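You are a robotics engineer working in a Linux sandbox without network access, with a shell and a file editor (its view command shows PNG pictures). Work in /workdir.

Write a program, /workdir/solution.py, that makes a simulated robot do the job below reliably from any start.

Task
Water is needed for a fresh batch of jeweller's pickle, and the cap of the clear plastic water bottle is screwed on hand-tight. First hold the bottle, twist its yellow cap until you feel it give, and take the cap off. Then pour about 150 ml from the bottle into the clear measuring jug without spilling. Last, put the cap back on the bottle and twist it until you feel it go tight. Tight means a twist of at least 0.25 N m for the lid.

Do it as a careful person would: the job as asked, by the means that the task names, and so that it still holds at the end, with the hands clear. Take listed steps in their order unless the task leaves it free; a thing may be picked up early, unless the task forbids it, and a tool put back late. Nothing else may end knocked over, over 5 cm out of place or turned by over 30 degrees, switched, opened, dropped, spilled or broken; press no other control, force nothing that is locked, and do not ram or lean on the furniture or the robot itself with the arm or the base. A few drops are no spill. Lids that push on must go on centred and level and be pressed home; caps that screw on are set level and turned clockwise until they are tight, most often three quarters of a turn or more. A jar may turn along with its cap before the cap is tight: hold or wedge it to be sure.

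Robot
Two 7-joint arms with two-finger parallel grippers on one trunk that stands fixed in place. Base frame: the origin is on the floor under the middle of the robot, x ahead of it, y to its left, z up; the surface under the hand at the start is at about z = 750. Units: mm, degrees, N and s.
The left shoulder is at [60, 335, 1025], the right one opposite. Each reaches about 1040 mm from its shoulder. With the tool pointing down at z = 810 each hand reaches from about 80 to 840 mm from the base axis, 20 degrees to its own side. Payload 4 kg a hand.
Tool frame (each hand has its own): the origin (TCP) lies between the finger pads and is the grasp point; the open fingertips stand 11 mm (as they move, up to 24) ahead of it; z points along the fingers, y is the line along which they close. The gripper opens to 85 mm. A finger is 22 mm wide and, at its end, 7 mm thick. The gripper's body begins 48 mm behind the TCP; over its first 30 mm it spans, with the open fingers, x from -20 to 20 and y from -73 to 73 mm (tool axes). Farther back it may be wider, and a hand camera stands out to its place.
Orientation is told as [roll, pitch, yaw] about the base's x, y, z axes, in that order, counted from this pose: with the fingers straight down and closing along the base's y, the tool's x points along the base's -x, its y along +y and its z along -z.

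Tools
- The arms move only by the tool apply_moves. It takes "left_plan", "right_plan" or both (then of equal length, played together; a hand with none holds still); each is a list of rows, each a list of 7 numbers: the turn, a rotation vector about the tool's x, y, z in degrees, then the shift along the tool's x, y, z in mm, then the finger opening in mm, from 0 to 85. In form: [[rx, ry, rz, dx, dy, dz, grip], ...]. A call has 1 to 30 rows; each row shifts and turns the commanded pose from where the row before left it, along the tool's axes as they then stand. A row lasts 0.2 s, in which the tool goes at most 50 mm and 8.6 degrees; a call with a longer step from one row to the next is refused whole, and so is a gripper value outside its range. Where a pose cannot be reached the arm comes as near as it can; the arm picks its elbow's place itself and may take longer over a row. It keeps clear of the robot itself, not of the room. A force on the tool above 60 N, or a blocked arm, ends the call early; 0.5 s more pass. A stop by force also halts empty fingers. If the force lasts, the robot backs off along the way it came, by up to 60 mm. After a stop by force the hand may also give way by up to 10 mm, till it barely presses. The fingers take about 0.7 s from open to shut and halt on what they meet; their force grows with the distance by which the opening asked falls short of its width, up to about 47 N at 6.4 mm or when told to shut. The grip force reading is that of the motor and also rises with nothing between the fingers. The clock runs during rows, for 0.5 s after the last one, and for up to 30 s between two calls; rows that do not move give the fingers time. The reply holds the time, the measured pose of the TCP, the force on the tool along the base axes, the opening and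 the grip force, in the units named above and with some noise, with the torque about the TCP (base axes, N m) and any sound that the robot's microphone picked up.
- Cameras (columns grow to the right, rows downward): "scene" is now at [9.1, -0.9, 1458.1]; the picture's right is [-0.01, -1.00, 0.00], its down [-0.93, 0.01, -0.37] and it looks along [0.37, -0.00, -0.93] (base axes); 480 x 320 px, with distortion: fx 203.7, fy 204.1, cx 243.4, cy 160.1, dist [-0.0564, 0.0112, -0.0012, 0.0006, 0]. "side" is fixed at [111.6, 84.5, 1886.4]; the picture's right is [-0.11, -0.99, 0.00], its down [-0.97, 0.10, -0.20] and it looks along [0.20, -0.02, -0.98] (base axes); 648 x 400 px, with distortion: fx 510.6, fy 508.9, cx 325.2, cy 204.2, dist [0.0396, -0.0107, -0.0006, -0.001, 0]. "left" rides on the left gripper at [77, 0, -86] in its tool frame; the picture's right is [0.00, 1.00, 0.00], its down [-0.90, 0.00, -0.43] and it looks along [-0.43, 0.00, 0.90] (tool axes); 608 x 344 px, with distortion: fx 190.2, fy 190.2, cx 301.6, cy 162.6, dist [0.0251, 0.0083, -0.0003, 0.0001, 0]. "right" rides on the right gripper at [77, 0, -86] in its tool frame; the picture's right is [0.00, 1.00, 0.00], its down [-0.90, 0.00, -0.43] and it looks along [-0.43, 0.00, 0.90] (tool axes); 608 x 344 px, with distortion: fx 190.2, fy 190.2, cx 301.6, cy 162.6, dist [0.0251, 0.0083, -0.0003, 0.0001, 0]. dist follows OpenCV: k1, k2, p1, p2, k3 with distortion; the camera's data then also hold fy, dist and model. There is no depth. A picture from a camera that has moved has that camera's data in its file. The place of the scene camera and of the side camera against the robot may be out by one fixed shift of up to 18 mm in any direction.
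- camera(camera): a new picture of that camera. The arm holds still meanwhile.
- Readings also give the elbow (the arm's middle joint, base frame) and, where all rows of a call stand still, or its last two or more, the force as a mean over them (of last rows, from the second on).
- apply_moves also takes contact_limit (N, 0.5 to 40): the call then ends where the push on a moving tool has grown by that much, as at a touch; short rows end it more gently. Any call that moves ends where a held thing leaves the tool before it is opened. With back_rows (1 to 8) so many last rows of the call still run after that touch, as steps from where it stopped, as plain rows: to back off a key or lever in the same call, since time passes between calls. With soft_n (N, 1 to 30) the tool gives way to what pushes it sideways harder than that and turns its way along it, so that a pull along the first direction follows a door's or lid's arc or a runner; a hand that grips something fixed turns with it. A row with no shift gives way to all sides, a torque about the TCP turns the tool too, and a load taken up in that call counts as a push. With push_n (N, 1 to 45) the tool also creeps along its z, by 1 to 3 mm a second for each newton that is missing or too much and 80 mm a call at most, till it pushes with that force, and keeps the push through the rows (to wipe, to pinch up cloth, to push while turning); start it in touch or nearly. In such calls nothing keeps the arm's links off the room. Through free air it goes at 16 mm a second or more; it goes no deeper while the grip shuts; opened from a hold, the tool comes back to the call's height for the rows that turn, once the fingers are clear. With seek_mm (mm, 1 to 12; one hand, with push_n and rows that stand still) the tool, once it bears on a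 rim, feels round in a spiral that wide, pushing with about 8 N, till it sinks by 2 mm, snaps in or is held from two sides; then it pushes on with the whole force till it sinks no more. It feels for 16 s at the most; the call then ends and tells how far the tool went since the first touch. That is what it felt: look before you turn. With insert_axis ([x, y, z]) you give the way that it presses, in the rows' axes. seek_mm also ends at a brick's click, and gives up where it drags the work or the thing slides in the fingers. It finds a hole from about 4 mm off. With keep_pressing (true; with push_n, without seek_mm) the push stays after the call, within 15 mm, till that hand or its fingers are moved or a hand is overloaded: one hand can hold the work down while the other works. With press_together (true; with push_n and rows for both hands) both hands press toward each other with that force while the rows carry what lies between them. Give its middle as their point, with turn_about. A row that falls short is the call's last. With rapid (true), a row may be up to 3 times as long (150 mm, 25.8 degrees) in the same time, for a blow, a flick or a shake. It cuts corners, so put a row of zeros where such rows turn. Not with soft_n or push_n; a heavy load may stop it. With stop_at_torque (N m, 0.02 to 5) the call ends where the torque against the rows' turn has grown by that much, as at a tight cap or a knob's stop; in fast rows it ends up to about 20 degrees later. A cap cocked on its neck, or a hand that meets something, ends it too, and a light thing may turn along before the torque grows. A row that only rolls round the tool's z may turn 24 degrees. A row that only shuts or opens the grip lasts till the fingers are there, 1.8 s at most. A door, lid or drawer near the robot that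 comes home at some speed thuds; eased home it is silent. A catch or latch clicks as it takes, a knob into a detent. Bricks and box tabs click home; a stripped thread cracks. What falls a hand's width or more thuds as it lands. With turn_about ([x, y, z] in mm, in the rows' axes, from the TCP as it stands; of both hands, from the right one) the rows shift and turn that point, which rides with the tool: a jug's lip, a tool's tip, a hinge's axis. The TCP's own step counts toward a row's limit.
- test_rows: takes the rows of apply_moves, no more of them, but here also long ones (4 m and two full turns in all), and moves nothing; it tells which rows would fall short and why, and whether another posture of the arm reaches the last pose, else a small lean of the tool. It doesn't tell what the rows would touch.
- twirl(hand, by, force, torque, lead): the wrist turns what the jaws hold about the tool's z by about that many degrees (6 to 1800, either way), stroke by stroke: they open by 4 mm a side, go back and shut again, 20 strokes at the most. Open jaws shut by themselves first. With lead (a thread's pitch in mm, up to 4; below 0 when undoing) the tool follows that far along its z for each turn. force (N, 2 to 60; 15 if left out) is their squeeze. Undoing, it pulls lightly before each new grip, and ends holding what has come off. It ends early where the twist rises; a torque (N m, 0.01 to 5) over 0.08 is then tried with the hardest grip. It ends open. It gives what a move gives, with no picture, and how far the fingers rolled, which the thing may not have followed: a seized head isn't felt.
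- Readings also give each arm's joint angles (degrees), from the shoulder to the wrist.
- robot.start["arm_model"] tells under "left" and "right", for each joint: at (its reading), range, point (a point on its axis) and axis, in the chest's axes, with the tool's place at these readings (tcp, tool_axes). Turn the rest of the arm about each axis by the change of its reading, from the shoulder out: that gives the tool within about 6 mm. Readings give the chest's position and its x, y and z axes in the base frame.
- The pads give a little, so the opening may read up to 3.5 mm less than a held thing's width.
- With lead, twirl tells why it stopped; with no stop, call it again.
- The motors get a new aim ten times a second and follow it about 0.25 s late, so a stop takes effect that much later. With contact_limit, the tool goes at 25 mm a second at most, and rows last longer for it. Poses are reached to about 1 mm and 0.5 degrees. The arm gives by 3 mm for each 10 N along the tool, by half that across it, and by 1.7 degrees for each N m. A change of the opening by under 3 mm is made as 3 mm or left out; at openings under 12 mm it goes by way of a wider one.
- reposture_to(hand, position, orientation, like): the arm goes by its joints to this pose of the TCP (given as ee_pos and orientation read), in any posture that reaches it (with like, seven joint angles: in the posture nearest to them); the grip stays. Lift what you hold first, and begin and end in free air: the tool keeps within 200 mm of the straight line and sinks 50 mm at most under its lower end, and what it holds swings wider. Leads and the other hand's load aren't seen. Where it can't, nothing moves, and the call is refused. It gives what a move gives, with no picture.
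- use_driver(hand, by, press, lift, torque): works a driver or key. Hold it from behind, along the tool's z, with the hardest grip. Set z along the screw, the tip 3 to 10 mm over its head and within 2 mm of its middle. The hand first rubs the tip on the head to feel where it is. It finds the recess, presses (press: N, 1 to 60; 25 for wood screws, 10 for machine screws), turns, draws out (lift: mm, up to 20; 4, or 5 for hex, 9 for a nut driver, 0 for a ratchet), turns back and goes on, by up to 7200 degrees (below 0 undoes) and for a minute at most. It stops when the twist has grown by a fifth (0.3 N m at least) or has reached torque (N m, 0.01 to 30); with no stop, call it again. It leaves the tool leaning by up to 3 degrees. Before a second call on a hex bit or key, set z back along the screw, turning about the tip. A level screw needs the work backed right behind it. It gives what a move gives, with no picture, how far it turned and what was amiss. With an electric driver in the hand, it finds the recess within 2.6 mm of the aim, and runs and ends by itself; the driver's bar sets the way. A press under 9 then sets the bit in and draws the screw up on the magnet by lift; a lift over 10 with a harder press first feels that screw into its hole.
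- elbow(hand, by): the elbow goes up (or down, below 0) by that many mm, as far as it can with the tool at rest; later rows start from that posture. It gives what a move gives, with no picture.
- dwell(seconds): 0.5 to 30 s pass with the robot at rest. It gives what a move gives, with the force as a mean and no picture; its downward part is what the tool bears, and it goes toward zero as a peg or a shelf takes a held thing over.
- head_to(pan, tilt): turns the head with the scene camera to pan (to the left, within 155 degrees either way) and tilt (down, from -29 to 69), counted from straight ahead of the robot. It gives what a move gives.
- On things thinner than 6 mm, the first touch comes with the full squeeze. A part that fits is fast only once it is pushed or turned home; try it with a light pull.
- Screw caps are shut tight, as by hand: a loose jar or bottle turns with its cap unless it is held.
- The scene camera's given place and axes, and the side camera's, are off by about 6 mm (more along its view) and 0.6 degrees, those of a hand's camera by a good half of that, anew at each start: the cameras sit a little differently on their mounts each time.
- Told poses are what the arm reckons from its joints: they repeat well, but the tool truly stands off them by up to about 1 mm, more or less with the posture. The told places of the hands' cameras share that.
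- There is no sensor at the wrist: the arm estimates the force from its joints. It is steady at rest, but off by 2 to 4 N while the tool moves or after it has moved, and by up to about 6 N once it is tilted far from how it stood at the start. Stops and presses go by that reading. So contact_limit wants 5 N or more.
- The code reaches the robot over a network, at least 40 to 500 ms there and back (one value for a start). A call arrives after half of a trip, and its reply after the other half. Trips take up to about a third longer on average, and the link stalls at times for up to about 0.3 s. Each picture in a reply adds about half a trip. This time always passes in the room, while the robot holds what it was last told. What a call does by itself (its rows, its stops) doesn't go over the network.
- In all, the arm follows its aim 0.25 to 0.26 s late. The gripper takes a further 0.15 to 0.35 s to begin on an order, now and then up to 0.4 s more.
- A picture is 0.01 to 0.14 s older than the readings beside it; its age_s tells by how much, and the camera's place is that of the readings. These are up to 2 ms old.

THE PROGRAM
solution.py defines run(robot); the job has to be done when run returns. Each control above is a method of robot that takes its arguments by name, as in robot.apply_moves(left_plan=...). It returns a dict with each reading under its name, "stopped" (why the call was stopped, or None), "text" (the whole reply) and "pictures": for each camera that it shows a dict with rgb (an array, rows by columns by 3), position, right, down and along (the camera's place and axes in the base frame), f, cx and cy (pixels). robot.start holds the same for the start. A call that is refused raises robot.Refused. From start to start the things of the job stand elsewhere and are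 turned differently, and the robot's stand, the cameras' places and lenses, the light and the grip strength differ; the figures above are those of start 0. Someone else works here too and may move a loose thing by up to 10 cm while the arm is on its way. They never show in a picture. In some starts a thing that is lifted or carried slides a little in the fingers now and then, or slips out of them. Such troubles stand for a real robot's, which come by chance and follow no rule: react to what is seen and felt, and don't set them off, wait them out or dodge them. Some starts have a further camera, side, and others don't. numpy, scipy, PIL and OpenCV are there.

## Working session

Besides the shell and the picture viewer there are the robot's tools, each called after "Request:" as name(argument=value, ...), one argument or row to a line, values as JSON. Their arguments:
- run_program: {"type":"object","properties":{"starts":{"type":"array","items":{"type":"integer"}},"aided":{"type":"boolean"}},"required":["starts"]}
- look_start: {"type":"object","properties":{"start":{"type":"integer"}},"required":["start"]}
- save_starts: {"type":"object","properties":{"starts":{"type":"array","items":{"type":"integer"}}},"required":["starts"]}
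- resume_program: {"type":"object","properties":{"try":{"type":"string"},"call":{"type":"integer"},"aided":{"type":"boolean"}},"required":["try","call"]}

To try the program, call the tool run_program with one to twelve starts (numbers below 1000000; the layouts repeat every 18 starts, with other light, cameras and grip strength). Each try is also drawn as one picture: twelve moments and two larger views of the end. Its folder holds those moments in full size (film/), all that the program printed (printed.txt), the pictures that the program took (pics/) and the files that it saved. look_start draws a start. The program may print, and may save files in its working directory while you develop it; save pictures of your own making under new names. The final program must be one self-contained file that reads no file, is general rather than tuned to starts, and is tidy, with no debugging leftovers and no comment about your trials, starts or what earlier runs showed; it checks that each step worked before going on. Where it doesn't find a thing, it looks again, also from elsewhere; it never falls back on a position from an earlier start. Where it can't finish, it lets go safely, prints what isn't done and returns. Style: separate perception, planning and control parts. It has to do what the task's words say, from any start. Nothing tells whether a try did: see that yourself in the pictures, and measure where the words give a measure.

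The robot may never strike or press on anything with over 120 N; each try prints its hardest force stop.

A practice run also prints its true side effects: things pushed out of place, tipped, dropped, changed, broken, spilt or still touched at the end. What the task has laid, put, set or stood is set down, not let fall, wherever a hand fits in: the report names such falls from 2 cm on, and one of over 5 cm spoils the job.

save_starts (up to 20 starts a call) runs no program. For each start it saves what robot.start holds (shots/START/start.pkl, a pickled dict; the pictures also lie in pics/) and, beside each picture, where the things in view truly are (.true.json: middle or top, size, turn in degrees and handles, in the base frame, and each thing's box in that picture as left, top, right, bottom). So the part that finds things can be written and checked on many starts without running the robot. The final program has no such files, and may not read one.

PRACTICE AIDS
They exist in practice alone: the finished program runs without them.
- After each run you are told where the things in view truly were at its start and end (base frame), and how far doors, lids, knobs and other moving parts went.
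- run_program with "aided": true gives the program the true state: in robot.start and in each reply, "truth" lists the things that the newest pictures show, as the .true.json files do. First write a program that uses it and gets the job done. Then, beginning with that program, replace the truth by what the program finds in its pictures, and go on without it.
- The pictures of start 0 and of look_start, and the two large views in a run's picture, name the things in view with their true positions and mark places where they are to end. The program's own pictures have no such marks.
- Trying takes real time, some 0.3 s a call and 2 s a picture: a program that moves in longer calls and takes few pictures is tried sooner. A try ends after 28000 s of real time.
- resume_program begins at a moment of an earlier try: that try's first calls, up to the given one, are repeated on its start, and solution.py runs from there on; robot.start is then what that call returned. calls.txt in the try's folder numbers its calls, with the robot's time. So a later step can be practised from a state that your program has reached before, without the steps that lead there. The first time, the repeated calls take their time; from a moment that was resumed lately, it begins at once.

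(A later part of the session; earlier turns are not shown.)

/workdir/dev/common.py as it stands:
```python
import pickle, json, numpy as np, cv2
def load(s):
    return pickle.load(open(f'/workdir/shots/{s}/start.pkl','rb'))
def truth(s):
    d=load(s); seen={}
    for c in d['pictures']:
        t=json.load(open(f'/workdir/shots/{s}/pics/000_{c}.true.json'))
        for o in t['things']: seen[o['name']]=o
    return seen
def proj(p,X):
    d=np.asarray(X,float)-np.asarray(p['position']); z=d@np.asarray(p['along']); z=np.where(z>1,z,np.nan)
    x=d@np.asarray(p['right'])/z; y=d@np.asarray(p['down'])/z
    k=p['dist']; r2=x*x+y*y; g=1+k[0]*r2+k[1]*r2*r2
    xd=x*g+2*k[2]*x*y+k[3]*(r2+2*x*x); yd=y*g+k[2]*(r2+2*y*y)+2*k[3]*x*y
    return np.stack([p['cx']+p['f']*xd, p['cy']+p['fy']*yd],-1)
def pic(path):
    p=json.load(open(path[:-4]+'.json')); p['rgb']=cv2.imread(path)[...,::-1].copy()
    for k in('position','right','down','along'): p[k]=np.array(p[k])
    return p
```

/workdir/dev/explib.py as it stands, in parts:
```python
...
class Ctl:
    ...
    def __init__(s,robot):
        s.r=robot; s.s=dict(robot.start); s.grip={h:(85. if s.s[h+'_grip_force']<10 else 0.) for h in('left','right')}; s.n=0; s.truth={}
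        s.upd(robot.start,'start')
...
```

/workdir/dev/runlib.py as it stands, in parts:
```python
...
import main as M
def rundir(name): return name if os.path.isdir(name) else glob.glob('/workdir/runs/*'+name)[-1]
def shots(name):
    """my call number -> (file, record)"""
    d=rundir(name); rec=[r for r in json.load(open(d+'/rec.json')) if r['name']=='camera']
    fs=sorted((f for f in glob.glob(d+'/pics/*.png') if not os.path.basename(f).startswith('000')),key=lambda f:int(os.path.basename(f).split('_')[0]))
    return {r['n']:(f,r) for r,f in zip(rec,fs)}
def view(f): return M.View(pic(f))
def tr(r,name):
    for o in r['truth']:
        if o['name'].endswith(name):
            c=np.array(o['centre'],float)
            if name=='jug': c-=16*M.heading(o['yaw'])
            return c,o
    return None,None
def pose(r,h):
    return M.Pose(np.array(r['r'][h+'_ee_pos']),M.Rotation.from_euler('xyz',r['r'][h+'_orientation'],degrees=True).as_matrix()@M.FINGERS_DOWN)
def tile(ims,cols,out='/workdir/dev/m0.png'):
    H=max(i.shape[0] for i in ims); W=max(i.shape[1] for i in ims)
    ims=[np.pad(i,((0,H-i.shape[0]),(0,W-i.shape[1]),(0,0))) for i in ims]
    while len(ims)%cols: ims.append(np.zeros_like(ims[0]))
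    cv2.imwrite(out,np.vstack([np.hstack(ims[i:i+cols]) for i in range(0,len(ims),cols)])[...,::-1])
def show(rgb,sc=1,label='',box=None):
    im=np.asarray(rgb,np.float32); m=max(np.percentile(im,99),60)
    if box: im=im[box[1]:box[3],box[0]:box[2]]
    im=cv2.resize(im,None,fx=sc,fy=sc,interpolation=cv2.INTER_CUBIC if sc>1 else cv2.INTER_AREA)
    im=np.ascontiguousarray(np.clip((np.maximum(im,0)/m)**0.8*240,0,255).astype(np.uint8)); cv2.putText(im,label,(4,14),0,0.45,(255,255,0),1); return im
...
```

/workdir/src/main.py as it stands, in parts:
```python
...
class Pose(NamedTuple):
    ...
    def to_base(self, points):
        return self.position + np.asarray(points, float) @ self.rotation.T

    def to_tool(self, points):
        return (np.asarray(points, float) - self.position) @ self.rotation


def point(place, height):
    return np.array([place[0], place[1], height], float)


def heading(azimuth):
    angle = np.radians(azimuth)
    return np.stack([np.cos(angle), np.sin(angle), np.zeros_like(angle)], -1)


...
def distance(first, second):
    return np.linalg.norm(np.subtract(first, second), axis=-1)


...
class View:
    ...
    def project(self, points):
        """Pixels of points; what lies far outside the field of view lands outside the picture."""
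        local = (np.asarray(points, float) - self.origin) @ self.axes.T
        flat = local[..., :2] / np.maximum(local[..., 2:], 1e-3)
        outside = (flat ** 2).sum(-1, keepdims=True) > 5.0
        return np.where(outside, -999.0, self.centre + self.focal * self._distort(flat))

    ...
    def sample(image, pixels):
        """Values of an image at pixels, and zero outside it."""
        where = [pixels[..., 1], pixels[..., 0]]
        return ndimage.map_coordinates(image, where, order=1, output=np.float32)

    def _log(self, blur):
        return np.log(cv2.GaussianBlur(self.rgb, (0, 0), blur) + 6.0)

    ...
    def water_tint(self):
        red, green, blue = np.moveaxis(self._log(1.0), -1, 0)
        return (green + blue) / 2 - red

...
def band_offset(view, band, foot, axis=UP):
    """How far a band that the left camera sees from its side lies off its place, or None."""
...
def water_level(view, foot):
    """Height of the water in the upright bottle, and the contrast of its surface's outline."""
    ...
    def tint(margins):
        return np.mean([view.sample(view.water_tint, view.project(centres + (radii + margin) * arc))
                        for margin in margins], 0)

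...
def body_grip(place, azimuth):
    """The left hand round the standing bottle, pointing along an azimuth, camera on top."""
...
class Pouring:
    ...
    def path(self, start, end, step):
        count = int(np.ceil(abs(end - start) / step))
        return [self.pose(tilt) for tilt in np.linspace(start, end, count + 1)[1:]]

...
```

Request:
run_program(
  starts=[4,6,13,14,15],
  aided=true,
)

```text
start 4: the program ran to its end; ended at 204 s after 92 calls; force stops 0; side effects: spilled 178 ml or g; water is still touched; water/cap is still touched; something was spilt; picture: runs/010_start4/film.png
truly, at the start (base frame, mm): water bottle middle [215.0, 186.0, 856.0], turned -17.0 degrees; measuring jug middle [248.0, -26.0, 822.0], turned 99.0 degrees; lid middle [215.0, 186.0, 960.0], turned -17.0 degrees; butane can middle [413.0, 450.0, 833.0], turned 90.0 degrees; lilac case lid middle [522.0, 154.0, 822.0], turned to -0.0 degrees (shut 0.0, open 105.0); steel heat shield middle [538.0, 5.0, 785.0], turned 90.0 degrees; lilac case middle [521.0, 154.0, 784.0], turned 90.0 degrees; ring cone middle [433.0, 550.0, 789.0], turned 90.0 degrees; third hand swivel middle [640.0, -21.0, 818.0], turned to 0.0 degrees (shut -80.0, open 80.0); torch igniter button middle [665.0, 325.0, 897.0], slid to -0.0 (shut 0.0, open 5.0); quench bowl middle [555.0, -125.0, 773.0], turned 90.0 degrees; third hand arm middle [660.0, -51.0, 818.0], turned to 0.0 degrees (shut -25.0, open 50.0); torch gas knob middle [665.0, 350.0, 875.0], turned to 0.0 degrees (shut 0.0, open 120.0); third hand jaw middle [670.0, -89.0, 826.0], turned to -0.0 degrees (shut 0.0, open 10.0); third hand stand middle [640.0, -21.0, 781.0], turned 90.0 degrees; vice jaw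 middle [574.0, 690.0, 803.0], slid to 0.0 (shut 0.0, open 38.0)
truly, at the end (base frame, mm): water bottle middle [217.0, 188.0, 858.0], turned -30.0 degrees; measuring jug middle [248.0, -26.0, 822.0], turned 99.0 degrees; lid middle [281.0, -365.0, 1073.0], turned -129.0 degrees; lilac case lid middle [522.0, 154.0, 822.0], turned to -0.0 degrees (shut 0.0, open 105.0); lilac case middle [521.0, 154.0, 784.0], turned 90.0 degrees; butane can middle [413.0, 450.0, 833.0], turned 90.0 degrees; steel heat shield middle [538.0, 5.0, 785.0], turned 90.0 degrees; brush pot middle [510.0, -380.0, 792.0], turned 90.0 degrees; bench lamp middle [610.0, -476.0, 985.0], turned 90.0 degrees; flux brush middle [484.0, -239.0, 753.0], turned 94.0 degrees; ring cone middle [433.0, 550.0, 789.0], turned 90.0 degrees; lamp button middle [564.0, -516.0, 776.0], slid to -0.0 (shut 0.0, open 3.0); flux dish middle [570.0, -250.0, 760.0], turned 90.0 degrees
truly, parts that move: lilac case lid turns from 0 (shut) to 105 (open) degrees: -0 at the start, -0 to -0 on the way, -0 at the end; third hand swivel turns from -80 (shut) to 80 (open) degrees: 0 at the start, 0 to 0 on the way, 0 at the end; torch igniter button slides from 0 (shut) to 5 (open) mm: -0 at the start, -0 to -0 on the way, -0 at the end; third hand arm turns from -25 (shut) to 50 (open) degrees: 0 at the start, 0 to 0 on the way, 0 at the end; torch gas knob turns from 0 (shut) to 120 (open) degrees: 0 at the start, 0 to 0 on the way, 0 at the end; third hand jaw turns from 0 (shut) to 10 (open) degrees: -0 at the start, -0 to -0 on the way, -0 at the end; vice jaw slides from 0 (shut) to 38 (open) mm: 0 at the start, 0 to 0 on the way, 0 at the end; lamp button slides from 0 (shut) to 3 (open) mm: -0 at the start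, -0 to -0 on the way, -0 at the end

start 6: the program ran to its end; ended at 202 s after 95 calls; force stops 0; side effects: spilled 131 ml or g; water is still touched; water/cap is still touched; something was spilt; picture: runs/010_start6/film.png
truly, at the start (base frame, mm): water bottle middle [263.0, 261.0, 856.0], turned -102.0 degrees; measuring jug middle [342.0, -135.0, 822.0], turned 71.0 degrees; lid middle [263.0, 261.0, 960.0], turned -102.0 degrees; lilac case lid middle [522.0, 103.0, 822.0], turned to -0.0 degrees (shut 0.0, open 105.0); steel heat shield middle [539.0, -45.0, 785.0], turned 90.0 degrees; lilac case middle [522.0, 103.0, 784.0], turned 90.0 degrees; third hand swivel middle [640.0, -71.0, 818.0], turned to 0.0 degrees (shut -80.0, open 80.0); butane can middle [405.0, 400.0, 833.0], turned 90.0 degrees; torch igniter button middle [665.0, 275.0, 897.0], slid to -0.0 (shut 0.0, open 5.0); third hand arm middle [660.0, -101.0, 818.0], turned to 0.0 degrees (shut -25.0, open 50.0)
truly, at the end (base frame, mm): water bottle middle [264.0, 251.0, 857.0], turned -102.0 degrees; measuring jug middle [342.0, -135.0, 822.0], turned 71.0 degrees; lid middle [337.0, -470.0, 1064.0], turned 154.0 degrees; butane can middle [405.0, 400.0, 833.0], turned 90.0 degrees; lilac case lid middle [522.0, 103.0, 822.0], turned to -0.0 degrees (shut 0.0, open 105.0); lilac case middle [522.0, 103.0, 784.0], turned 90.0 degrees; ring cone middle [425.0, 500.0, 789.0], turned 90.0 degrees; brush pot middle [510.0, -430.0, 792.0], turned 90.0 degrees; bench lamp middle [610.0, -526.0, 985.0], turned 90.0 degrees; steel heat shield middle [539.0, -45.0, 785.0], turned 90.0 degrees; lamp button middle [564.0, -566.0, 776.0], slid to -0.0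 (shut 0.0, open 3.0); flux brush middle [484.0, -289.0, 753.0], turned 94.0 degrees; torch igniter button middle [665.0, 275.0, 897.0], slid to -0.0 (shut 0.0, open 5.0); torch gas knob middle [665.0, 300.0, 875.0], turned to 0.0 degrees (shut 0.0, open 120.0); butane blowtorch middle [665.0, 259.0, 821.0], turned 90.0 degrees; flux dish middle [570.0, -300.0, 760.0], turned 90.0 degrees
truly, parts that move: lilac case lid turns from 0 (shut) to 105 (open) degrees: -0 at the start, -0 to -0 on the way, -0 at the end; third hand swivel turns from -80 (shut) to 80 (open) degrees: 0 at the start, 0 to 0 on the way, 0 at the end; torch igniter button slides from 0 (shut) to 5 (open) mm: -0 at the start, -0 to -0 on the way, -0 at the end; third hand arm turns from -25 (shut) to 50 (open) degrees: 0 at the start, 0 to 0 on the way, 0 at the end; third hand jaw turns from 0 (shut) to 10 (open) degrees: -0 at the start, -0 to -0 on the way, -0 at the end; lamp button slides from 0 (shut) to 3 (open) mm: -0 at the start, -0 to -0 on the way, -0 at the end; torch gas knob turns from 0 (shut) to 120 (open) degrees: 0 at the start, 0 to 0 on the way, 0 at the end

start 13: the program ran to its end; ended at 182 s after 79 calls; force stops 0; side effects: spilled 136 ml or g; water is still touched; water/cap is still touched; something was spilt; picture: runs/010_start13/film.png
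truly, at the start (base frame, mm): water bottle middle [398.0, 84.0, 856.0], turned -70.0 degrees; measuring jug middle [385.0, -107.0, 822.0], turned -52.0 degrees; lid middle [398.0, 84.0, 960.0], turned -70.0 degrees; steel heat shield middle [589.0, -95.0, 785.0], turned 90.0 degrees; lilac case lid middle [572.0, 53.0, 822.0], turned to -0.0 degrees (shut 0.0, open 105.0); torch igniter button middle [715.0, 225.0, 897.0], slid to -0.0 (shut 0.0, open 5.0); third hand swivel middle [690.0, -121.0, 818.0], turned to 0.0 degrees (shut -80.0, open 80.0); quench bowl middle [605.0, -225.0, 773.0], turned 90.0 degrees; third hand arm middle [710.0, -151.0, 818.0], turned to 0.0 degrees (shut -25.0, open 50.0); torch gas knob middle [715.0, 250.0, 875.0], turned to 0.0 degrees (shut 0.0, open 120.0); third hand jaw middle [720.0, -189.0, 826.0], turned to -0.0 degrees (shut 0.0, open 10.0); butane can middle [620.0, 350.0, 833.0], turned 90.0 degrees; lilac case middle [572.0, 53.0, 784.0], turned 90.0 degrees; flux brush middle [534.0, -339.0, 753.0], turned 94.0 degrees; third hand stand middle [690.0, -122.0, 781.0], turned 90.0 degrees; butane blowtorch middle [715.0, 209.0, 821.0], turned 90.0 degrees
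truly, at the end (base frame, mm): water bottle middle [398.0, 84.0, 857.0], turned -70.0 degrees; measuring jug middle [385.0, -107.0, 822.0], turned -52.0 degrees; lid middle [381.0, -410.0, 1064.0], turned -155.0 degrees; lilac case lid middle [572.0, 53.0, 822.0], turned to -0.0 degrees (shut 0.0, open 105.0); lilac case middle [572.0, 53.0, 784.0], turned 90.0 degrees; steel heat shield middle [589.0, -95.0, 785.0], turned 90.0 degrees; torch igniter button middle [715.0, 225.0, 897.0], slid to -0.0 (shut 0.0, open 5.0); butane can middle [620.0, 350.0, 833.0], turned 90.0 degrees; butane blowtorch middle [715.0, 209.0, 821.0], turned 90.0 degrees; brush pot middle [560.0, -480.0, 792.0], turned 90.0 degrees; torch gas knob middle [715.0, 250.0, 875.0], turned to 0.0 degrees (shut 0.0, open 120.0); third hand swivel middle [690.0, -121.0, 818.0], turned to 0.0 degrees (shut -80.0, open 80.0); flux brush middle [534.0, -339.0, 753.0], turned 94.0 degrees; third hand stand middle [690.0, -122.0, 781.0], turned 90.0 degrees; quench bowl middle [605.0, -225.0, 773.0], turned 90.0 degrees; third hand arm middle [710.0, -151.0, 818.0], turned to 0.0 degrees (shut -25.0, open 50.0)
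truly, parts that move: lilac case lid turns from 0 (shut) to 105 (open) degrees: -0 at the start, -0 to -0 on the way, -0 at the end; torch igniter button slides from 0 (shut) to 5 (open) mm: -0 at the start, -0 to -0 on the way, -0 at the end; third hand swivel turns from -80 (shut) to 80 (open) degrees: 0 at the start, 0 to 0 on the way, 0 at the end; third hand arm turns from -25 (shut) to 50 (open) degrees: 0 at the start, 0 to 0 on the way, 0 at the end; torch gas knob turns from 0 (shut) to 120 (open) degrees: 0 at the start, 0 to 0 on the way, 0 at the end; third hand jaw turns from 0 (shut) to 10 (open) degrees: -0 at the start, -0 to -0 on the way, -0 at the end; lamp button slides from 0 (shut) to 3 (open) mm: -0 at the start, -0 to -0 on the way, -0 at the end

start 14: the program ran to its end; ended at 199 s after 89 calls; force stops 0; side effects: spilled 148 ml or g; water is still touched; water/cap is still touched; something was spilt; picture: runs/010_start14/film.png
truly, at the start (base frame, mm): water bottle middle [421.0, 310.0, 856.0], turned 97.0 degrees; measuring jug middle [362.0, -18.0, 822.0], turned 41.0 degrees; lid middle [421.0, 310.0, 960.0], turned 97.0 degrees; butane can middle [530.0, 388.0, 833.0], turned 90.0 degrees
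truly, at the end (base frame, mm): water bottle middle [361.0, 209.0, 857.0], turned 97.0 degrees; measuring jug middle [362.0, -18.0, 822.0], turned 41.0 degrees; lid middle [350.0, -345.0, 1064.0], turned 1.0 degrees; butane can middle [530.0, 388.0, 833.0], turned 90.0 degrees; lilac case lid middle [572.0, 53.0, 822.0], turned to -0.0 degrees (shut 0.0, open 105.0); lilac case middle [572.0, 53.0, 784.0], turned 90.0 degrees; ring cone middle [550.0, 488.0, 789.0], turned 90.0 degrees; torch igniter button middle [715.0, 225.0, 897.0], slid to -0.0 (shut 0.0, open 5.0); torch gas knob middle [715.0, 250.0, 875.0], turned to 0.0 degrees (shut 0.0, open 120.0); butane blowtorch middle [715.0, 209.0, 821.0], turned 90.0 degrees; steel heat shield middle [589.0, -95.0, 785.0], turned 90.0 degrees; flux brush middle [534.0, -339.0, 753.0], turned 94.0 degrees; brush pot middle [560.0, -480.0, 792.0], turned 90.0 degrees; wide silver ring middle [740.0, 330.0, 760.0], turned 90.0 degrees; quench bowl middle [605.0, -225.0, 773.0], turned 90.0 degrees; flux dish middle [620.0, -350.0, 760.0], turned 90.0 degrees
truly, parts that move: lilac case lid turns from 0 (shut) to 105 (open) degrees: -0 at the start, -0 to -0 on the way, -0 at the end; third hand swivel turns from -80 (shut) to 80 (open) degrees: 0 at the start, 0 to 0 on the way, 0 at the end; torch igniter button slides from 0 (shut) to 5 (open) mm: -0 at the start, -0 to -0 on the way, -0 at the end; torch gas knob turns from 0 (shut) to 120 (open) degrees: 0 at the start, 0 to 0 on the way, 0 at the end; vice jaw slides from 0 (shut) to 38 (open) mm: 0 at the start, 0 to 0 on the way, 0 at the end; third hand arm turns from -25 (shut) to 50 (open) degrees: 0 at the start, 0 to 0 on the way, 0 at the end; third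 hand jaw turns from 0 (shut) to 10 (open) degrees: -0 at the start, -0 to -0 on the way, -0 at the end

start 15: the program ran to its end; ended at 194 s after 78 calls; force stops 0; side effects: spilled 152 ml or g; water is still touched; water/cap is still touched; something was spilt; picture: runs/010_start15/film.png
truly, at the start (base frame, mm): water bottle middle [212.0, 148.0, 856.0], turned -155.0 degrees; measuring jug middle [271.0, -121.0, 822.0], turned -70.0 degrees; lid middle [212.0, 148.0, 960.0], turned -155.0 degrees; lilac case lid middle [522.0, 103.0, 822.0], turned to -0.0 degrees (shut 0.0, open 105.0); steel heat shield middle [539.0, -45.0, 785.0], turned 90.0 degrees; lilac case middle [522.0, 103.0, 784.0], turned 90.0 degrees; third hand swivel middle [640.0, -71.0, 818.0], turned to 0.0 degrees (shut -80.0, open 80.0); butane can middle [430.0, 400.0, 833.0], turned 90.0 degrees; third hand arm middle [660.0, -101.0, 818.0], turned to 0.0 degrees (shut -25.0, open 50.0); quench bowl middle [555.0, -175.0, 773.0], turned 90.0 degrees; third hand jaw middle [670.0, -139.0, 826.0], turned to -0.0 degrees (shut 0.0, open 10.0); third hand stand middle [640.0, -72.0, 781.0], turned 90.0 degrees; torch igniter button middle [665.0, 275.0, 897.0], slid to -0.0 (shut 0.0, open 5.0)
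truly, at the end (base frame, mm): water bottle middle [211.0, 147.0, 857.0], turned -154.0 degrees; measuring jug middle [271.0, -121.0, 822.0], turned -70.0 degrees; lid middle [282.0, -425.0, 1064.0], turned 100.0 degrees; lilac case lid middle [522.0, 103.0, 822.0], turned to -0.0 degrees (shut 0.0, open 105.0); lilac case middle [522.0, 103.0, 784.0], turned 90.0 degrees; butane can middle [430.0, 400.0, 833.0], turned 90.0 degrees; steel heat shield middle [539.0, -45.0, 785.0], turned 90.0 degrees; brush pot middle [510.0, -430.0, 792.0], turned 90.0 degrees; bench lamp middle [610.0, -526.0, 985.0], turned 90.0 degrees; flux brush middle [484.0, -289.0, 753.0], turned 94.0 degrees; ring cone middle [450.0, 500.0, 789.0], turned 90.0 degrees; lamp button middle [564.0, -566.0, 776.0], slid to -0.0 (shut 0.0, open 3.0)
truly, parts that move: lilac case lid turns from 0 (shut) to 105 (open) degrees: -0 at the start, -0 to -0 on the way, -0 at the end; third hand swivel turns from -80 (shut) to 80 (open) degrees: 0 at the start, 0 to 0 on the way, 0 at the end; third hand arm turns from -25 (shut) to 50 (open) degrees: 0 at the start, 0 to 0 on the way, 0 at the end; third hand jaw turns from 0 (shut) to 10 (open) degrees: -0 at the start, -0 to -0 on the way, -0 at the end; torch igniter button slides from 0 (shut) to 5 (open) mm: -0 at the start, -0 to -0 on the way, -0 at the end; lamp button slides from 0 (shut) to 3 (open) mm: -0 at the start, -0 to -0 on the way, -0 at the end
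```

```bash
cd /workdir/runs; for s in 4 6 13 14 15; do echo "== $s"; grep -E '# (level|poured|held|cap right)|>>' 010_start$s/log.txt | sed 's/^ *//; s/stopped in row/row/' | cut -c1-110; done; grep -E ' cam |>>' 010_start4/log.txt | cut -c1-110 | tail -n 26
```

```text
== 4
# held [-4.0 2.3 -7.6]
# cap right [214.0 186.1] [-3.0 -0.2]
# level 118.0 0.0845 353.5 [3.0 7.9 5.5] raw 107.5
# level 117.0 0.0803 350.4 [2.0 6.8 6.6] raw 108.5
# level 83.5 0.0932 248.0 [3.3 7.5 6.3] raw 74.0
# poured 102.4 onset 81.5 tilt 86.4 86.4 corr 2.21
# level 78.5 0.0719 232.7 [2.6 7.1 6.6] raw 72.0
# poured 117.7 onset 86.4 tilt 88.5 88.6 corr 3.64
# level 59.0 0.0874 173.0 [3.5 9.5 4.0] raw 45.5
# poured 177.4 onset 88.5 tilt 90.0 90.0 corr 2.42
>> row 11 (left hand): the force on the tool changed by as much as was asked; the commanded pose now lies on t
# level 71.5 0.0626 211.3 [4.1 18.1 0.8] raw 38.5
== 6
# held [3.3 1.0 -0.3]
# cap right [261.7 251.1] [1.0 0.1]
# level 141.0 0.0924 417.3 [-4.9 1.4 -3.2] raw 138.0
# level 144.5 0.0889 425.0 [-6.2 1.8 -3.6] raw 137.0
# level 109.5 0.0838 327.5 [-4.4 1.0 -3.3] raw 113.5
# poured 97.5 onset 75.5 tilt 83.0 83.1 corr 2.46
# level 92.5 0.0927 275.5 [-3.7 1.4 -3.2] raw 90.5
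# poured 149.5 onset 83.0 tilt 85.5 85.4 corr 2.49
# level 91.5 0.0907 272.4 [-4.0 1.2 -2.9] raw 92.5
== 13
# held [5.9 -8.1 -1.9]
# cap right [397.3 84.4] [4.7 -1.6]
# level 133.0 0.0865 397.3 [-6.6 -1.9 8.0] raw 140.5
# level 135.5 0.0907 403.9 [-6.9 -1.5 7.2] raw 137.5
# level 100.5 0.087 300.0 [-6.1 -2.6 8.4] raw 113.0
# poured 103.9 onset 77.8 tilt 84.0 83.9 corr 2.15
# level 82.5 0.0947 244.9 [-6.0 -3.2 9.0] raw 94.0
# poured 159.0 onset 84.0 tilt 86.1 86.2 corr 1.75
# level 83.0 0.0958 246.4 [-6.4 -2.5 8.1] raw 99.5
== 14
# held [3.1 -1.1 -2.8]
# cap right [361.7 210.7] [2.0 0.5]
# level 101.0 0.0908 301.5 [-2.5 3.3 3.9] raw 99.0
# level 101.5 0.0742 303.0 [-2.1 3.6 3.5] raw 111.0
# level 69.0 0.0699 203.6 [-0.9 3.0 4.3] raw 65.5
# poured 99.4 onset 83.8 tilt 88.5 88.5 corr 2.35
# level 49.5 0.0828 144.0 [-0.8 3.2 4.1] raw 46.0
# poured 159.0 onset 88.5 tilt 90.8 91.0 corr 1.93
# level 48.0 0.0902 139.4 [-0.8 2.1 4.6] raw 46.0
== 15
# held [5.1 -3.5 -0.6]
# cap right [211.2 146.6] [1.4 -1.2]
# level 104.5 0.0823 312.2 [-6.1 0.5 -2.1] raw 113.0
# level 104.5 0.093 312.2 [-7.7 0.2 -1.6] raw 109.0
# level 73.5 0.0967 217.4 [-8.8 0.2 -2.1] raw 15.0
# poured 94.8 onset 83.4 tilt 88.1 87.9 corr 2.55
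# level 51.5 0.0901 150.1 [-7.1 0.2 -1.8] raw 61.0
# poured 162.1 onset 88.1 tilt 90.6 90.4 corr 2
# level 50.0 0.0893 145.5 [-6.8 -0.0 -2.0] raw 58.0
25 cam right bottle 215 186 857 y-17 t0 jug 251 -42 822 y99 t0 lid 215 185 960 y-17 t0
27 cam right bottle 215 186 857 y-17 t0 jug 251 -42 822 y99 t0 lid 215 185 960 y-17 t0
43 cam right bottle 215 185 857 y-17 t0 jug 251 -42 822 y99 t0 lid 214 186 1005 y11 t0
44 cam left bottle 215 185 857 y-17 t0 jug 251 -42 822 y99 t0 lid 214 186 1005 y11 t0
48 cam left bottle 215 185 857 y-17 t0 jug 251 -42 822 y99 t0 lid 281 -365 1073 y-129 t0
49 cam right bottle 215 185 857 y-17 t0 jug 251 -42 822 y99 t0 lid 281 -365 1073 y-129 t0
50 cam scene bottle 215 185 857 y-17 t0 jug 251 -42 822 y99 t0 lid 281 -365 1073 y-129 t0
52 cam left bottle 216 185 866 y-17 t0 jug 251 -42 822 y99 t0 lid 281 -365 1073 y-129 t0
56 cam left bottle 301 -171 1009 y-32 t1 jug 251 -42 822 y99 t0 lid 281 -365 1073 y-129 t0
58 cam right bottle 390 -171 975 y-57 t66 jug 251 -42 822 y99 t0 lid 281 -365 1073 y-129 t0
59 cam left bottle 390 -171 975 y-57 t66 jug 251 -42 822 y99 t0 lid 281 -365 1073 y-129 t0
60 cam scene bottle 390 -171 975 y-57 t66 jug 251 -42 822 y99 t0 lid 281 -365 1073 y-129 t0
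64 cam left bottle 395 -171 943 y-84 t86 jug 251 -42 822 y99 t0 lid 281 -365 1073 y-129 t0
67 cam left bottle 301 -172 1010 y-32 t0 jug 251 -42 822 y99 t0 lid 281 -365 1073 y-129 t0
69 cam right bottle 392 -171 968 y-62 t71 jug 251 -42 822 y99 t0 lid 281 -365 1073 y-129 t0
70 cam left bottle 392 -171 968 y-62 t71 jug 251 -42 822 y99 t0 lid 281 -365 1073 y-129 t0
71 cam scene bottle 392 -171 968 y-62 t71 jug 251 -42 822 y99 t0 lid 281 -365 1073 y-129 t0
74 cam left bottle 394 -173 939 y-88 t89 jug 251 -42 822 y99 t0 lid 281 -365 1073 y-129 t0
77 cam left bottle 301 -172 1010 y-32 t0 jug 251 -42 822 y99 t0 lid 281 -365 1073 y-129 t0
79 cam right bottle 393 -172 965 y-65 t74 jug 251 -42 822 y99 t0 lid 281 -365 1073 y-129 t0
80 cam left bottle 393 -172 965 y-65 t74 jug 251 -42 822 y99 t0 lid 281 -365 1072 y-129 t0
81 cam scene bottle 393 -172 965 y-65 t74 jug 251 -42 822 y99 t0 lid 281 -365 1073 y-129 t0
84 cam left bottle 394 -172 938 y-90 t90 jug 251 -42 822 y99 t0 lid 281 -365 1073 y-129 t0
87 cam left bottle 302 -171 1010 y-36 t1 jug 251 -42 822 y99 t0 lid 281 -365 1073 y-129 t0
      >> stopped in row 11 (left hand): the force on the tool changed by as much as was asked; the commanded p
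92 cam left bottle 217 188 858 y-30 t3 jug 251 -42 822 y99 t0 lid 281 -365 1073 y-129 t0
```

```bash
cd /workdir/dev; sed -n '/^83 /,$p' ../runs/010_start4/log.txt | cut -c1-170; cat > lev.py <<'E'
from runlib import *
import re
def level_shots(name):
    d=rundir(name); L=open(d+'/log.txt').read().split('\n'); S=shots(d); out=[]; b=None; az=None
    for i,l in enumerate(L):
        if '# cap right' in l and b is None: b=np.array(re.findall(r'-?[\d.]+',l)[:2],float)
        if '# work place' in l: w=np.array(re.findall(r'-?[\d.]+',l),float)
        if '# level' in l:
            n=int(L[i-1].split()[0]); f,r=S[n]; foot=pose(r,'left').to_base(M.body_grip(w[:2],w[2]).to_tool(M.point(b,750)))
            out.append((n,view(f),foot,r))
    return out
if __name__=='__main__':
    ims=[]
    for name,ks in(('010_start4',(0,2,3,4)),('010_start6',(0,1,2,3)),('010_start13',(1,2,3)),('010_start14',(1,2,3)),('010_start15',(1,3))):
        LS=level_shots(name)
        for k in ks:
            n,v,foot,r=LS[k]; foot=foot+M.band_offset(v,M.RING,foot); lv,c=M.water_level(v,foot)
            box=(225,0,385,280); a=show(v.rgb,1.3,'%s:%d %.1f'%(name[4:],n,lv),box)
            t=np.clip((v.water_tint-np.median(v.water_tint[150:250,270:340]))*900+128,0,255)[box[1]:box[3],box[0]:box[2]]
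            b=cv2.resize(np.dstack([t]*3).astype(np.uint8),None,fx=1.3,fy=1.3)
            uv=(v.project(foot+lv*M.UP+np.interp(lv,M.INSIDE_HEIGHTS,M.INSIDE_RADII)*M.CIRCLE)-box[:2]+.5)*1.3-.5
            for p in uv: cv2.circle(b,tuple(np.rint(p).astype(int)),1,(255,0,0),-1)
            ims.append(np.hstack([a,b]))
    tile(ims,4)
E
python3 lev.py
```

```text
83 L dwell seconds=4 t=184 p 387 -172.5 938.3 o -61 -7.4 12.9 F -1.1 2 -0.2 M 0.24 0.12 -0.07 w 59.7 q 35 34 -13 125 33 -38 92 | M 0.12 w 31.2
84 cam left bottle 394 -172 938 y-90 t90 jug 251 -42 822 y99 t0 lid 281 -365 1073 y-129 t0
85 L apply26  t=190 p 301.6 -173.1 1017.5 o -0.5 75.1 59.6 F -1.7 0.7 -0.7 M 0.34 -0.02 0.38 w 59.3 q 8 47 -38 102 113 -54 -45 | M 0.01 w 31.2
86 L apply5  t=192 p 302 -172.9 1018 o -0.9 74.9 59.2 F -1.2 1 -0.2 M 0.28 -0.01 0.18 w 59.3 q 8 46 -38 102 114 -54 -45 | M 0.0 w 31.2
87 cam left bottle 302 -171 1010 y-36 t1 jug 251 -42 822 y99 t0 lid 281 -365 1073 y-129 t0
      # level 59.0 0.0874 173.0 [3.5 9.5 4.0] raw 45.5
      # poured 177.4 onset 88.5 tilt 90.0 90.0 corr 2.42
88 L apply24  t=197 p 215.7 184 1031 o -1.2 75.3 73.9 F -0.9 2.3 0.2 M 0.41 -0.17 0.16 w 57.8 q -50 27 -24 136 140 -82 -20 | M -0.1 w 31.2
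89 L apply8  t=199 p 216.8 183.2 882.1 o -1 75.1 74 F -2.1 2.3 0.2 M 0.61 -0.05 0.39 w 57.8 q -46 57 -19 138 140 -55 -4 | M -0.09 w 31.2
90 L apply11 contact=8 t=202 p 216.5 183.2 868.3 o -1.5 74.8 73.6 F -0.9 2 -0.1 M 0.35 0.24 0.1 w 57.8 q -46 60 -18 137 140 -53 -2 | M -0.09 w 31.2
      >> stopped in row 11 (left hand): the force on the tool changed by as much as was asked; the commanded pose now lies on the row's line, as far along as the tool got
91 L apply5  t=204 p 216.6 183.3 868.3 o -1.5 74.8 73.5 F -0.9 2 0.2 M 0.38 0.21 0.07 w 57.8 q -46 60 -18 137 140 -53 -2 | M -0.09 w 31.2
92 cam left bottle 217 188 858 y-30 t3 jug 251 -42 822 y99 t0 lid 281 -365 1073 y-129 t0
      # level 71.5 0.0626 211.3 [4.1 18.1 0.8] raw 38.5
```

View /workdir/dev/m0.png

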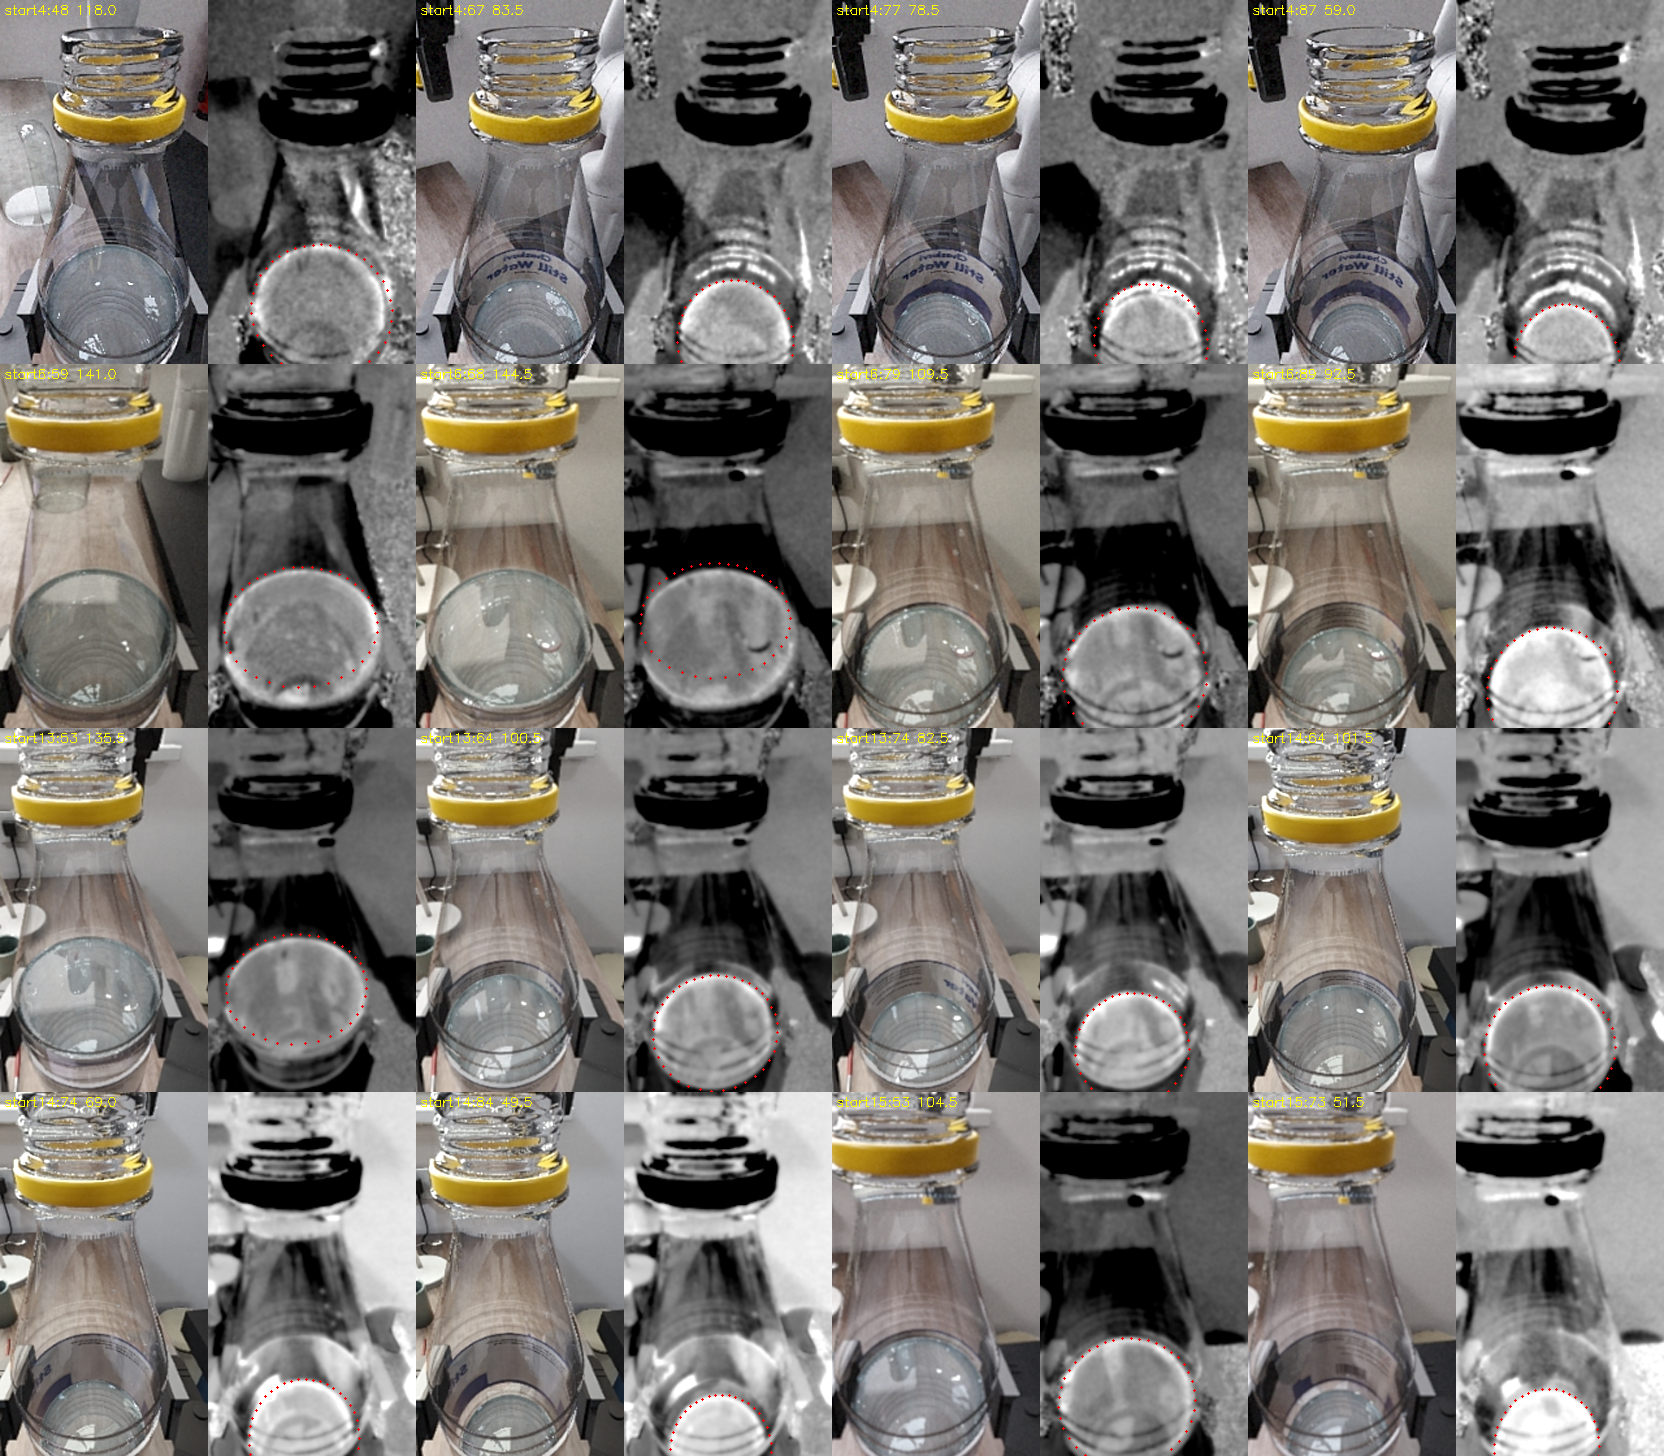

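```bash
cd /workdir/dev; cat > slip.py <<'E'
from runlib import *
def report(name):
    d=rundir(name); rec=json.load(open(d+'/rec.json')); last={}; out=[]
    for r in rec:
        if not r['truth']: continue
        for thing,h,lo,hi in(('bottle','left',45,70),('bottle','left',25,36),('lid','right',25,36)):
            c,o=tr(r,thing); key=(thing,h,lo)
            if c is None: continue
            w=r['r'][h+'_width']
            if not (lo<w<hi and r['r'][h+'_grip_force']>15):
                if key in last and w<lo: out.append('%d %s LOST at %s t%g'%(r['n'],thing,c,o['tilt']))
                last.pop(key,None); continue
            p=pose(r,h).to_tool(c)
            if key in last and M.distance(p,last[key])>2.6: out.append('%d %s slid %s w%g t%g'%(r['n'],thing,np.round(p-last[key],1),w,o['tilt'])); last[key]=p
            last.setdefault(key,p)
        for thing in('jug','bottle'):
            c,o=tr(r,thing)
            if c is None: continue
            if thing=='bottle' and r['r']['left_grip_force']>15: last.pop(thing,None); continue
            if thing in last and M.distance(c,last[thing])>4: out.append('%d %s MOVED %s'%(r['n'],thing,np.round(c-last[thing])))
            last[thing]=c
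    print(os.path.basename(d),'; '.join(out))
if __name__=='__main__':
    for a in sys.argv[1:]:
        for d in sorted(glob.glob('/workdir/runs/'+a+'*')): report(d)
E
python3 slip.py 008 009 010; cat > t3.py <<'E'
from lev import *
from scipy import optimize
# free fit of the disc (level, radius, sideways shift) round the whole outline
def score(v,foot,lv,r,side,tint,arc):
    c=foot+lv*M.UP+side*v.axes[0]
    g=lambda ms:np.mean([v.sample(tint,v.project(c+(r+m)*arc)) for m in ms],0)
    return np.clip(g((-.7,-1.5,-2.2))-g((.7,1.5,2.2)),-.06,.06).mean()
for name in('009_start0','009_start1','009_start2','009_start5','009_start7','010_start4','010_start6','010_start13','010_start14','010_start15'):
    o=''
    for n,v,foot,r in level_shots(name):
        foot=foot+M.band_offset(v,M.RING,foot); l0,c=M.water_level(v,foot); L=v._log(0.8); tint=L[...,1]-L[...,0]
        best=max((score(v,foot,lv,rr,sd,tint,M.CIRCLE),lv,rr,sd) for lv in np.arange(l0-14,l0+5,1.) for rr in np.arange(28,33.1,.5) for sd in(-1,0,1))
        o+=' | %.0f->%.0f r%.1f %d'%(l0,*best[1:])
    print(name[4:],o)
E
python3 t3.py
```

```text
008_start0 
008_start3 
009_start0 
009_start1 101 lid slid [-0.3 -0.3 -4.6] w30.8 t0
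009_start2 
009_start4 
009_start5 
009_start6 
009_start7 
009_start8 
010_start13 
010_start14 
010_start15 58 bottle slid [-1.6  2.2 -0. ] w58.5 t88
010_start4 46 lid slid [-2.4  0.1 -9.1] w31.2 t0; 88 bottle slid [-4.7 -0.9 -3. ] w57.8 t3
010_start6 
start0  | 136->133 r30.0 -1 | 137->133 r30.0 0 | 106->106 r31.5 -1 | 85->89 r28.5 -1 | 84->88 r29.0 -1
start1  | 131->128 r30.5 -1 | 132->128 r30.5 -1 | 100->104 r30.0 -1 | 87->91 r28.0 0 | 82->86 r28.0 -1 | 83->87 r28.0 0
start2  | 126->124 r31.0 -1 | 124->124 r31.0 0 | 94->94 r31.0 0 | 74->78 r28.0 1 | 74->78 r28.5 -1
start5  | 136->132 r30.0 0 | 136->132 r30.0 0 | 106->106 r30.5 -1 | 84->88 r28.5 0 | 84->88 r28.5 0
start7  | 130->126 r30.5 -1 | 128->126 r31.0 0 | 100->100 r30.0 -1 | 78->82 r28.0 -1 | 78->82 r28.0 0
start4  | 118->117 r31.0 -1 | 117->116 r31.0 1 | 84->88 r29.0 0 | 78->74 r28.0 0 | 59->63 r28.5 1 | 72->76 r28.5 -1
start6  | 141->137 r29.5 0 | 144->138 r29.5 1 | 110->110 r30.5 0 | 92->94 r29.5 0 | 92->94 r30.0 0
start13  | 133->131 r30.5 0 | 136->132 r30.5 0 | 100->102 r30.0 -1 | 82->86 r28.0 -1 | 83->87 r28.0 -1
start14  | 101->102 r30.0 0 | 102->102 r29.5 -1 | 69->71 r29.5 -1 | 50->54 r28.5 -1 | 48->52 r28.5 -1
start15  | 104->104 r31.5 -1 | 104->104 r31.5 0 | 74->78 r28.0 0 | 52->56 r28.0 0 | 50->48 r32.0 -1
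```

```bash
cd /workdir/dev; cat > t3.py <<'E'
from lev import *
from scipy import optimize
def score(v,foot,lv,r,side,tint,arc):
    c=foot+lv*M.UP+side*v.axes[0]; pts=v.project(c+r*arc); out=v.project(c+(r+1)*arc)-pts; out/=np.linalg.norm(out,axis=1,keepdims=True)
    g=lambda ms:np.mean([v.sample(tint,pts+m*out) for m in ms],0)
    return np.clip(g((-1,-2))-g((1,2)),-.08,.08).mean()
ims=[]
for name in('009_start0','009_start1','009_start2','009_start5','009_start7','010_start4','010_start6','010_start13','010_start14','010_start15'):
    o=''
    for k,(n,v,foot,r) in enumerate(level_shots(name)):
        foot=foot+M.band_offset(v,M.RING,foot); l0,c=M.water_level(v,foot); L=v._log(0.8); tint=L[...,1]-L[...,0]
        aw=foot-v.origin; arc=M.heading(np.degrees(np.arctan2(aw[1],aw[0]))+np.arange(-125,126,5.))
        best=max((score(v,foot,lv,rr,sd,tint,arc),lv,rr,sd) for lv in np.arange(l0-14,l0+9,1.) for rr in np.arange(26,33.1,.5) for sd in(-1,0,1))
        x=optimize.minimize(lambda x:-score(v,foot,*x,tint,arc),best[1:],method='Nelder-Mead').x
        o+=' | %.0f->%.1f r%.1f'%(l0,*x[:2])
        if (name,k) in(('010_start4',3),('010_start4',4),('010_start14',3),('009_start2',3),('009_start7',3),('010_start15',3)):
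            box=(235,150,375,280); a=show(v.rgb,3,name[4:],box); t=np.clip((tint-np.median(tint[150:250,270:340]))*1200+128,0,255)[box[1]:box[3],box[0]:box[2]]
            b=cv2.resize(np.dstack([t]*3).astype(np.uint8),None,fx=3,fy=3)
            for p in (v.project(foot+x[0]*M.UP+x[2]*v.axes[0]+x[1]*M.CIRCLE)-box[:2]+.5)*3-.5: cv2.circle(b,tuple(np.rint(p).astype(int)),1,(255,0,0),-1)
            ims.append(np.hstack([a,b]))
    print(name[4:],o)
tile(ims,2)
E
python3 t3.py
```

```text
start0  | 136->134.2 r28.9 | 137->134.8 r28.5 | 106->109.1 r29.2 | 85->86.3 r29.8 | 84->85.5 r30.2
start1  | 131->129.5 r29.7 | 132->129.7 r29.6 | 100->101.6 r30.6 | 87->90.0 r29.2 | 82->87.1 r28.3 | 83->87.2 r28.3
start2  | 126->126.1 r29.8 | 124->126.6 r29.8 | 94->95.0 r30.7 | 74->73.1 r30.9 | 74->73.5 r30.5
start5  | 136->134.2 r29.3 | 136->134.7 r28.6 | 106->107.3 r29.6 | 84->86.6 r30.3 | 84->87.0 r30.1
start7  | 130->127.9 r29.1 | 128->127.2 r29.9 | 100->100.6 r29.7 | 78->80.7 r29.5 | 78->79.5 r29.7
start4  | 118->120.5 r28.6 | 117->119.1 r29.0 | 84->85.0 r29.9 | 78->71.0 r28.7 | 59->67.9 r27.2 | 72->83.3 r25.7
start6  | 141->138.2 r28.6 | 144->139.9 r27.6 | 110->112.0 r29.0 | 92->94.1 r29.5 | 92->92.7 r29.9
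start13  | 133->132.1 r29.6 | 136->132.1 r29.5 | 100->102.8 r29.7 | 82->84.6 r29.8 | 83->84.9 r29.9
start14  | 101->102.0 r29.7 | 102->103.3 r29.5 | 69->73.6 r28.8 | 50->57.0 r27.6 | 48->58.6 r27.1
start15  | 104->106.2 r29.7 | 104->106.3 r30.1 | 74->73.8 r30.0 | 52->54.8 r28.9 | 50->57.4 r28.3
```

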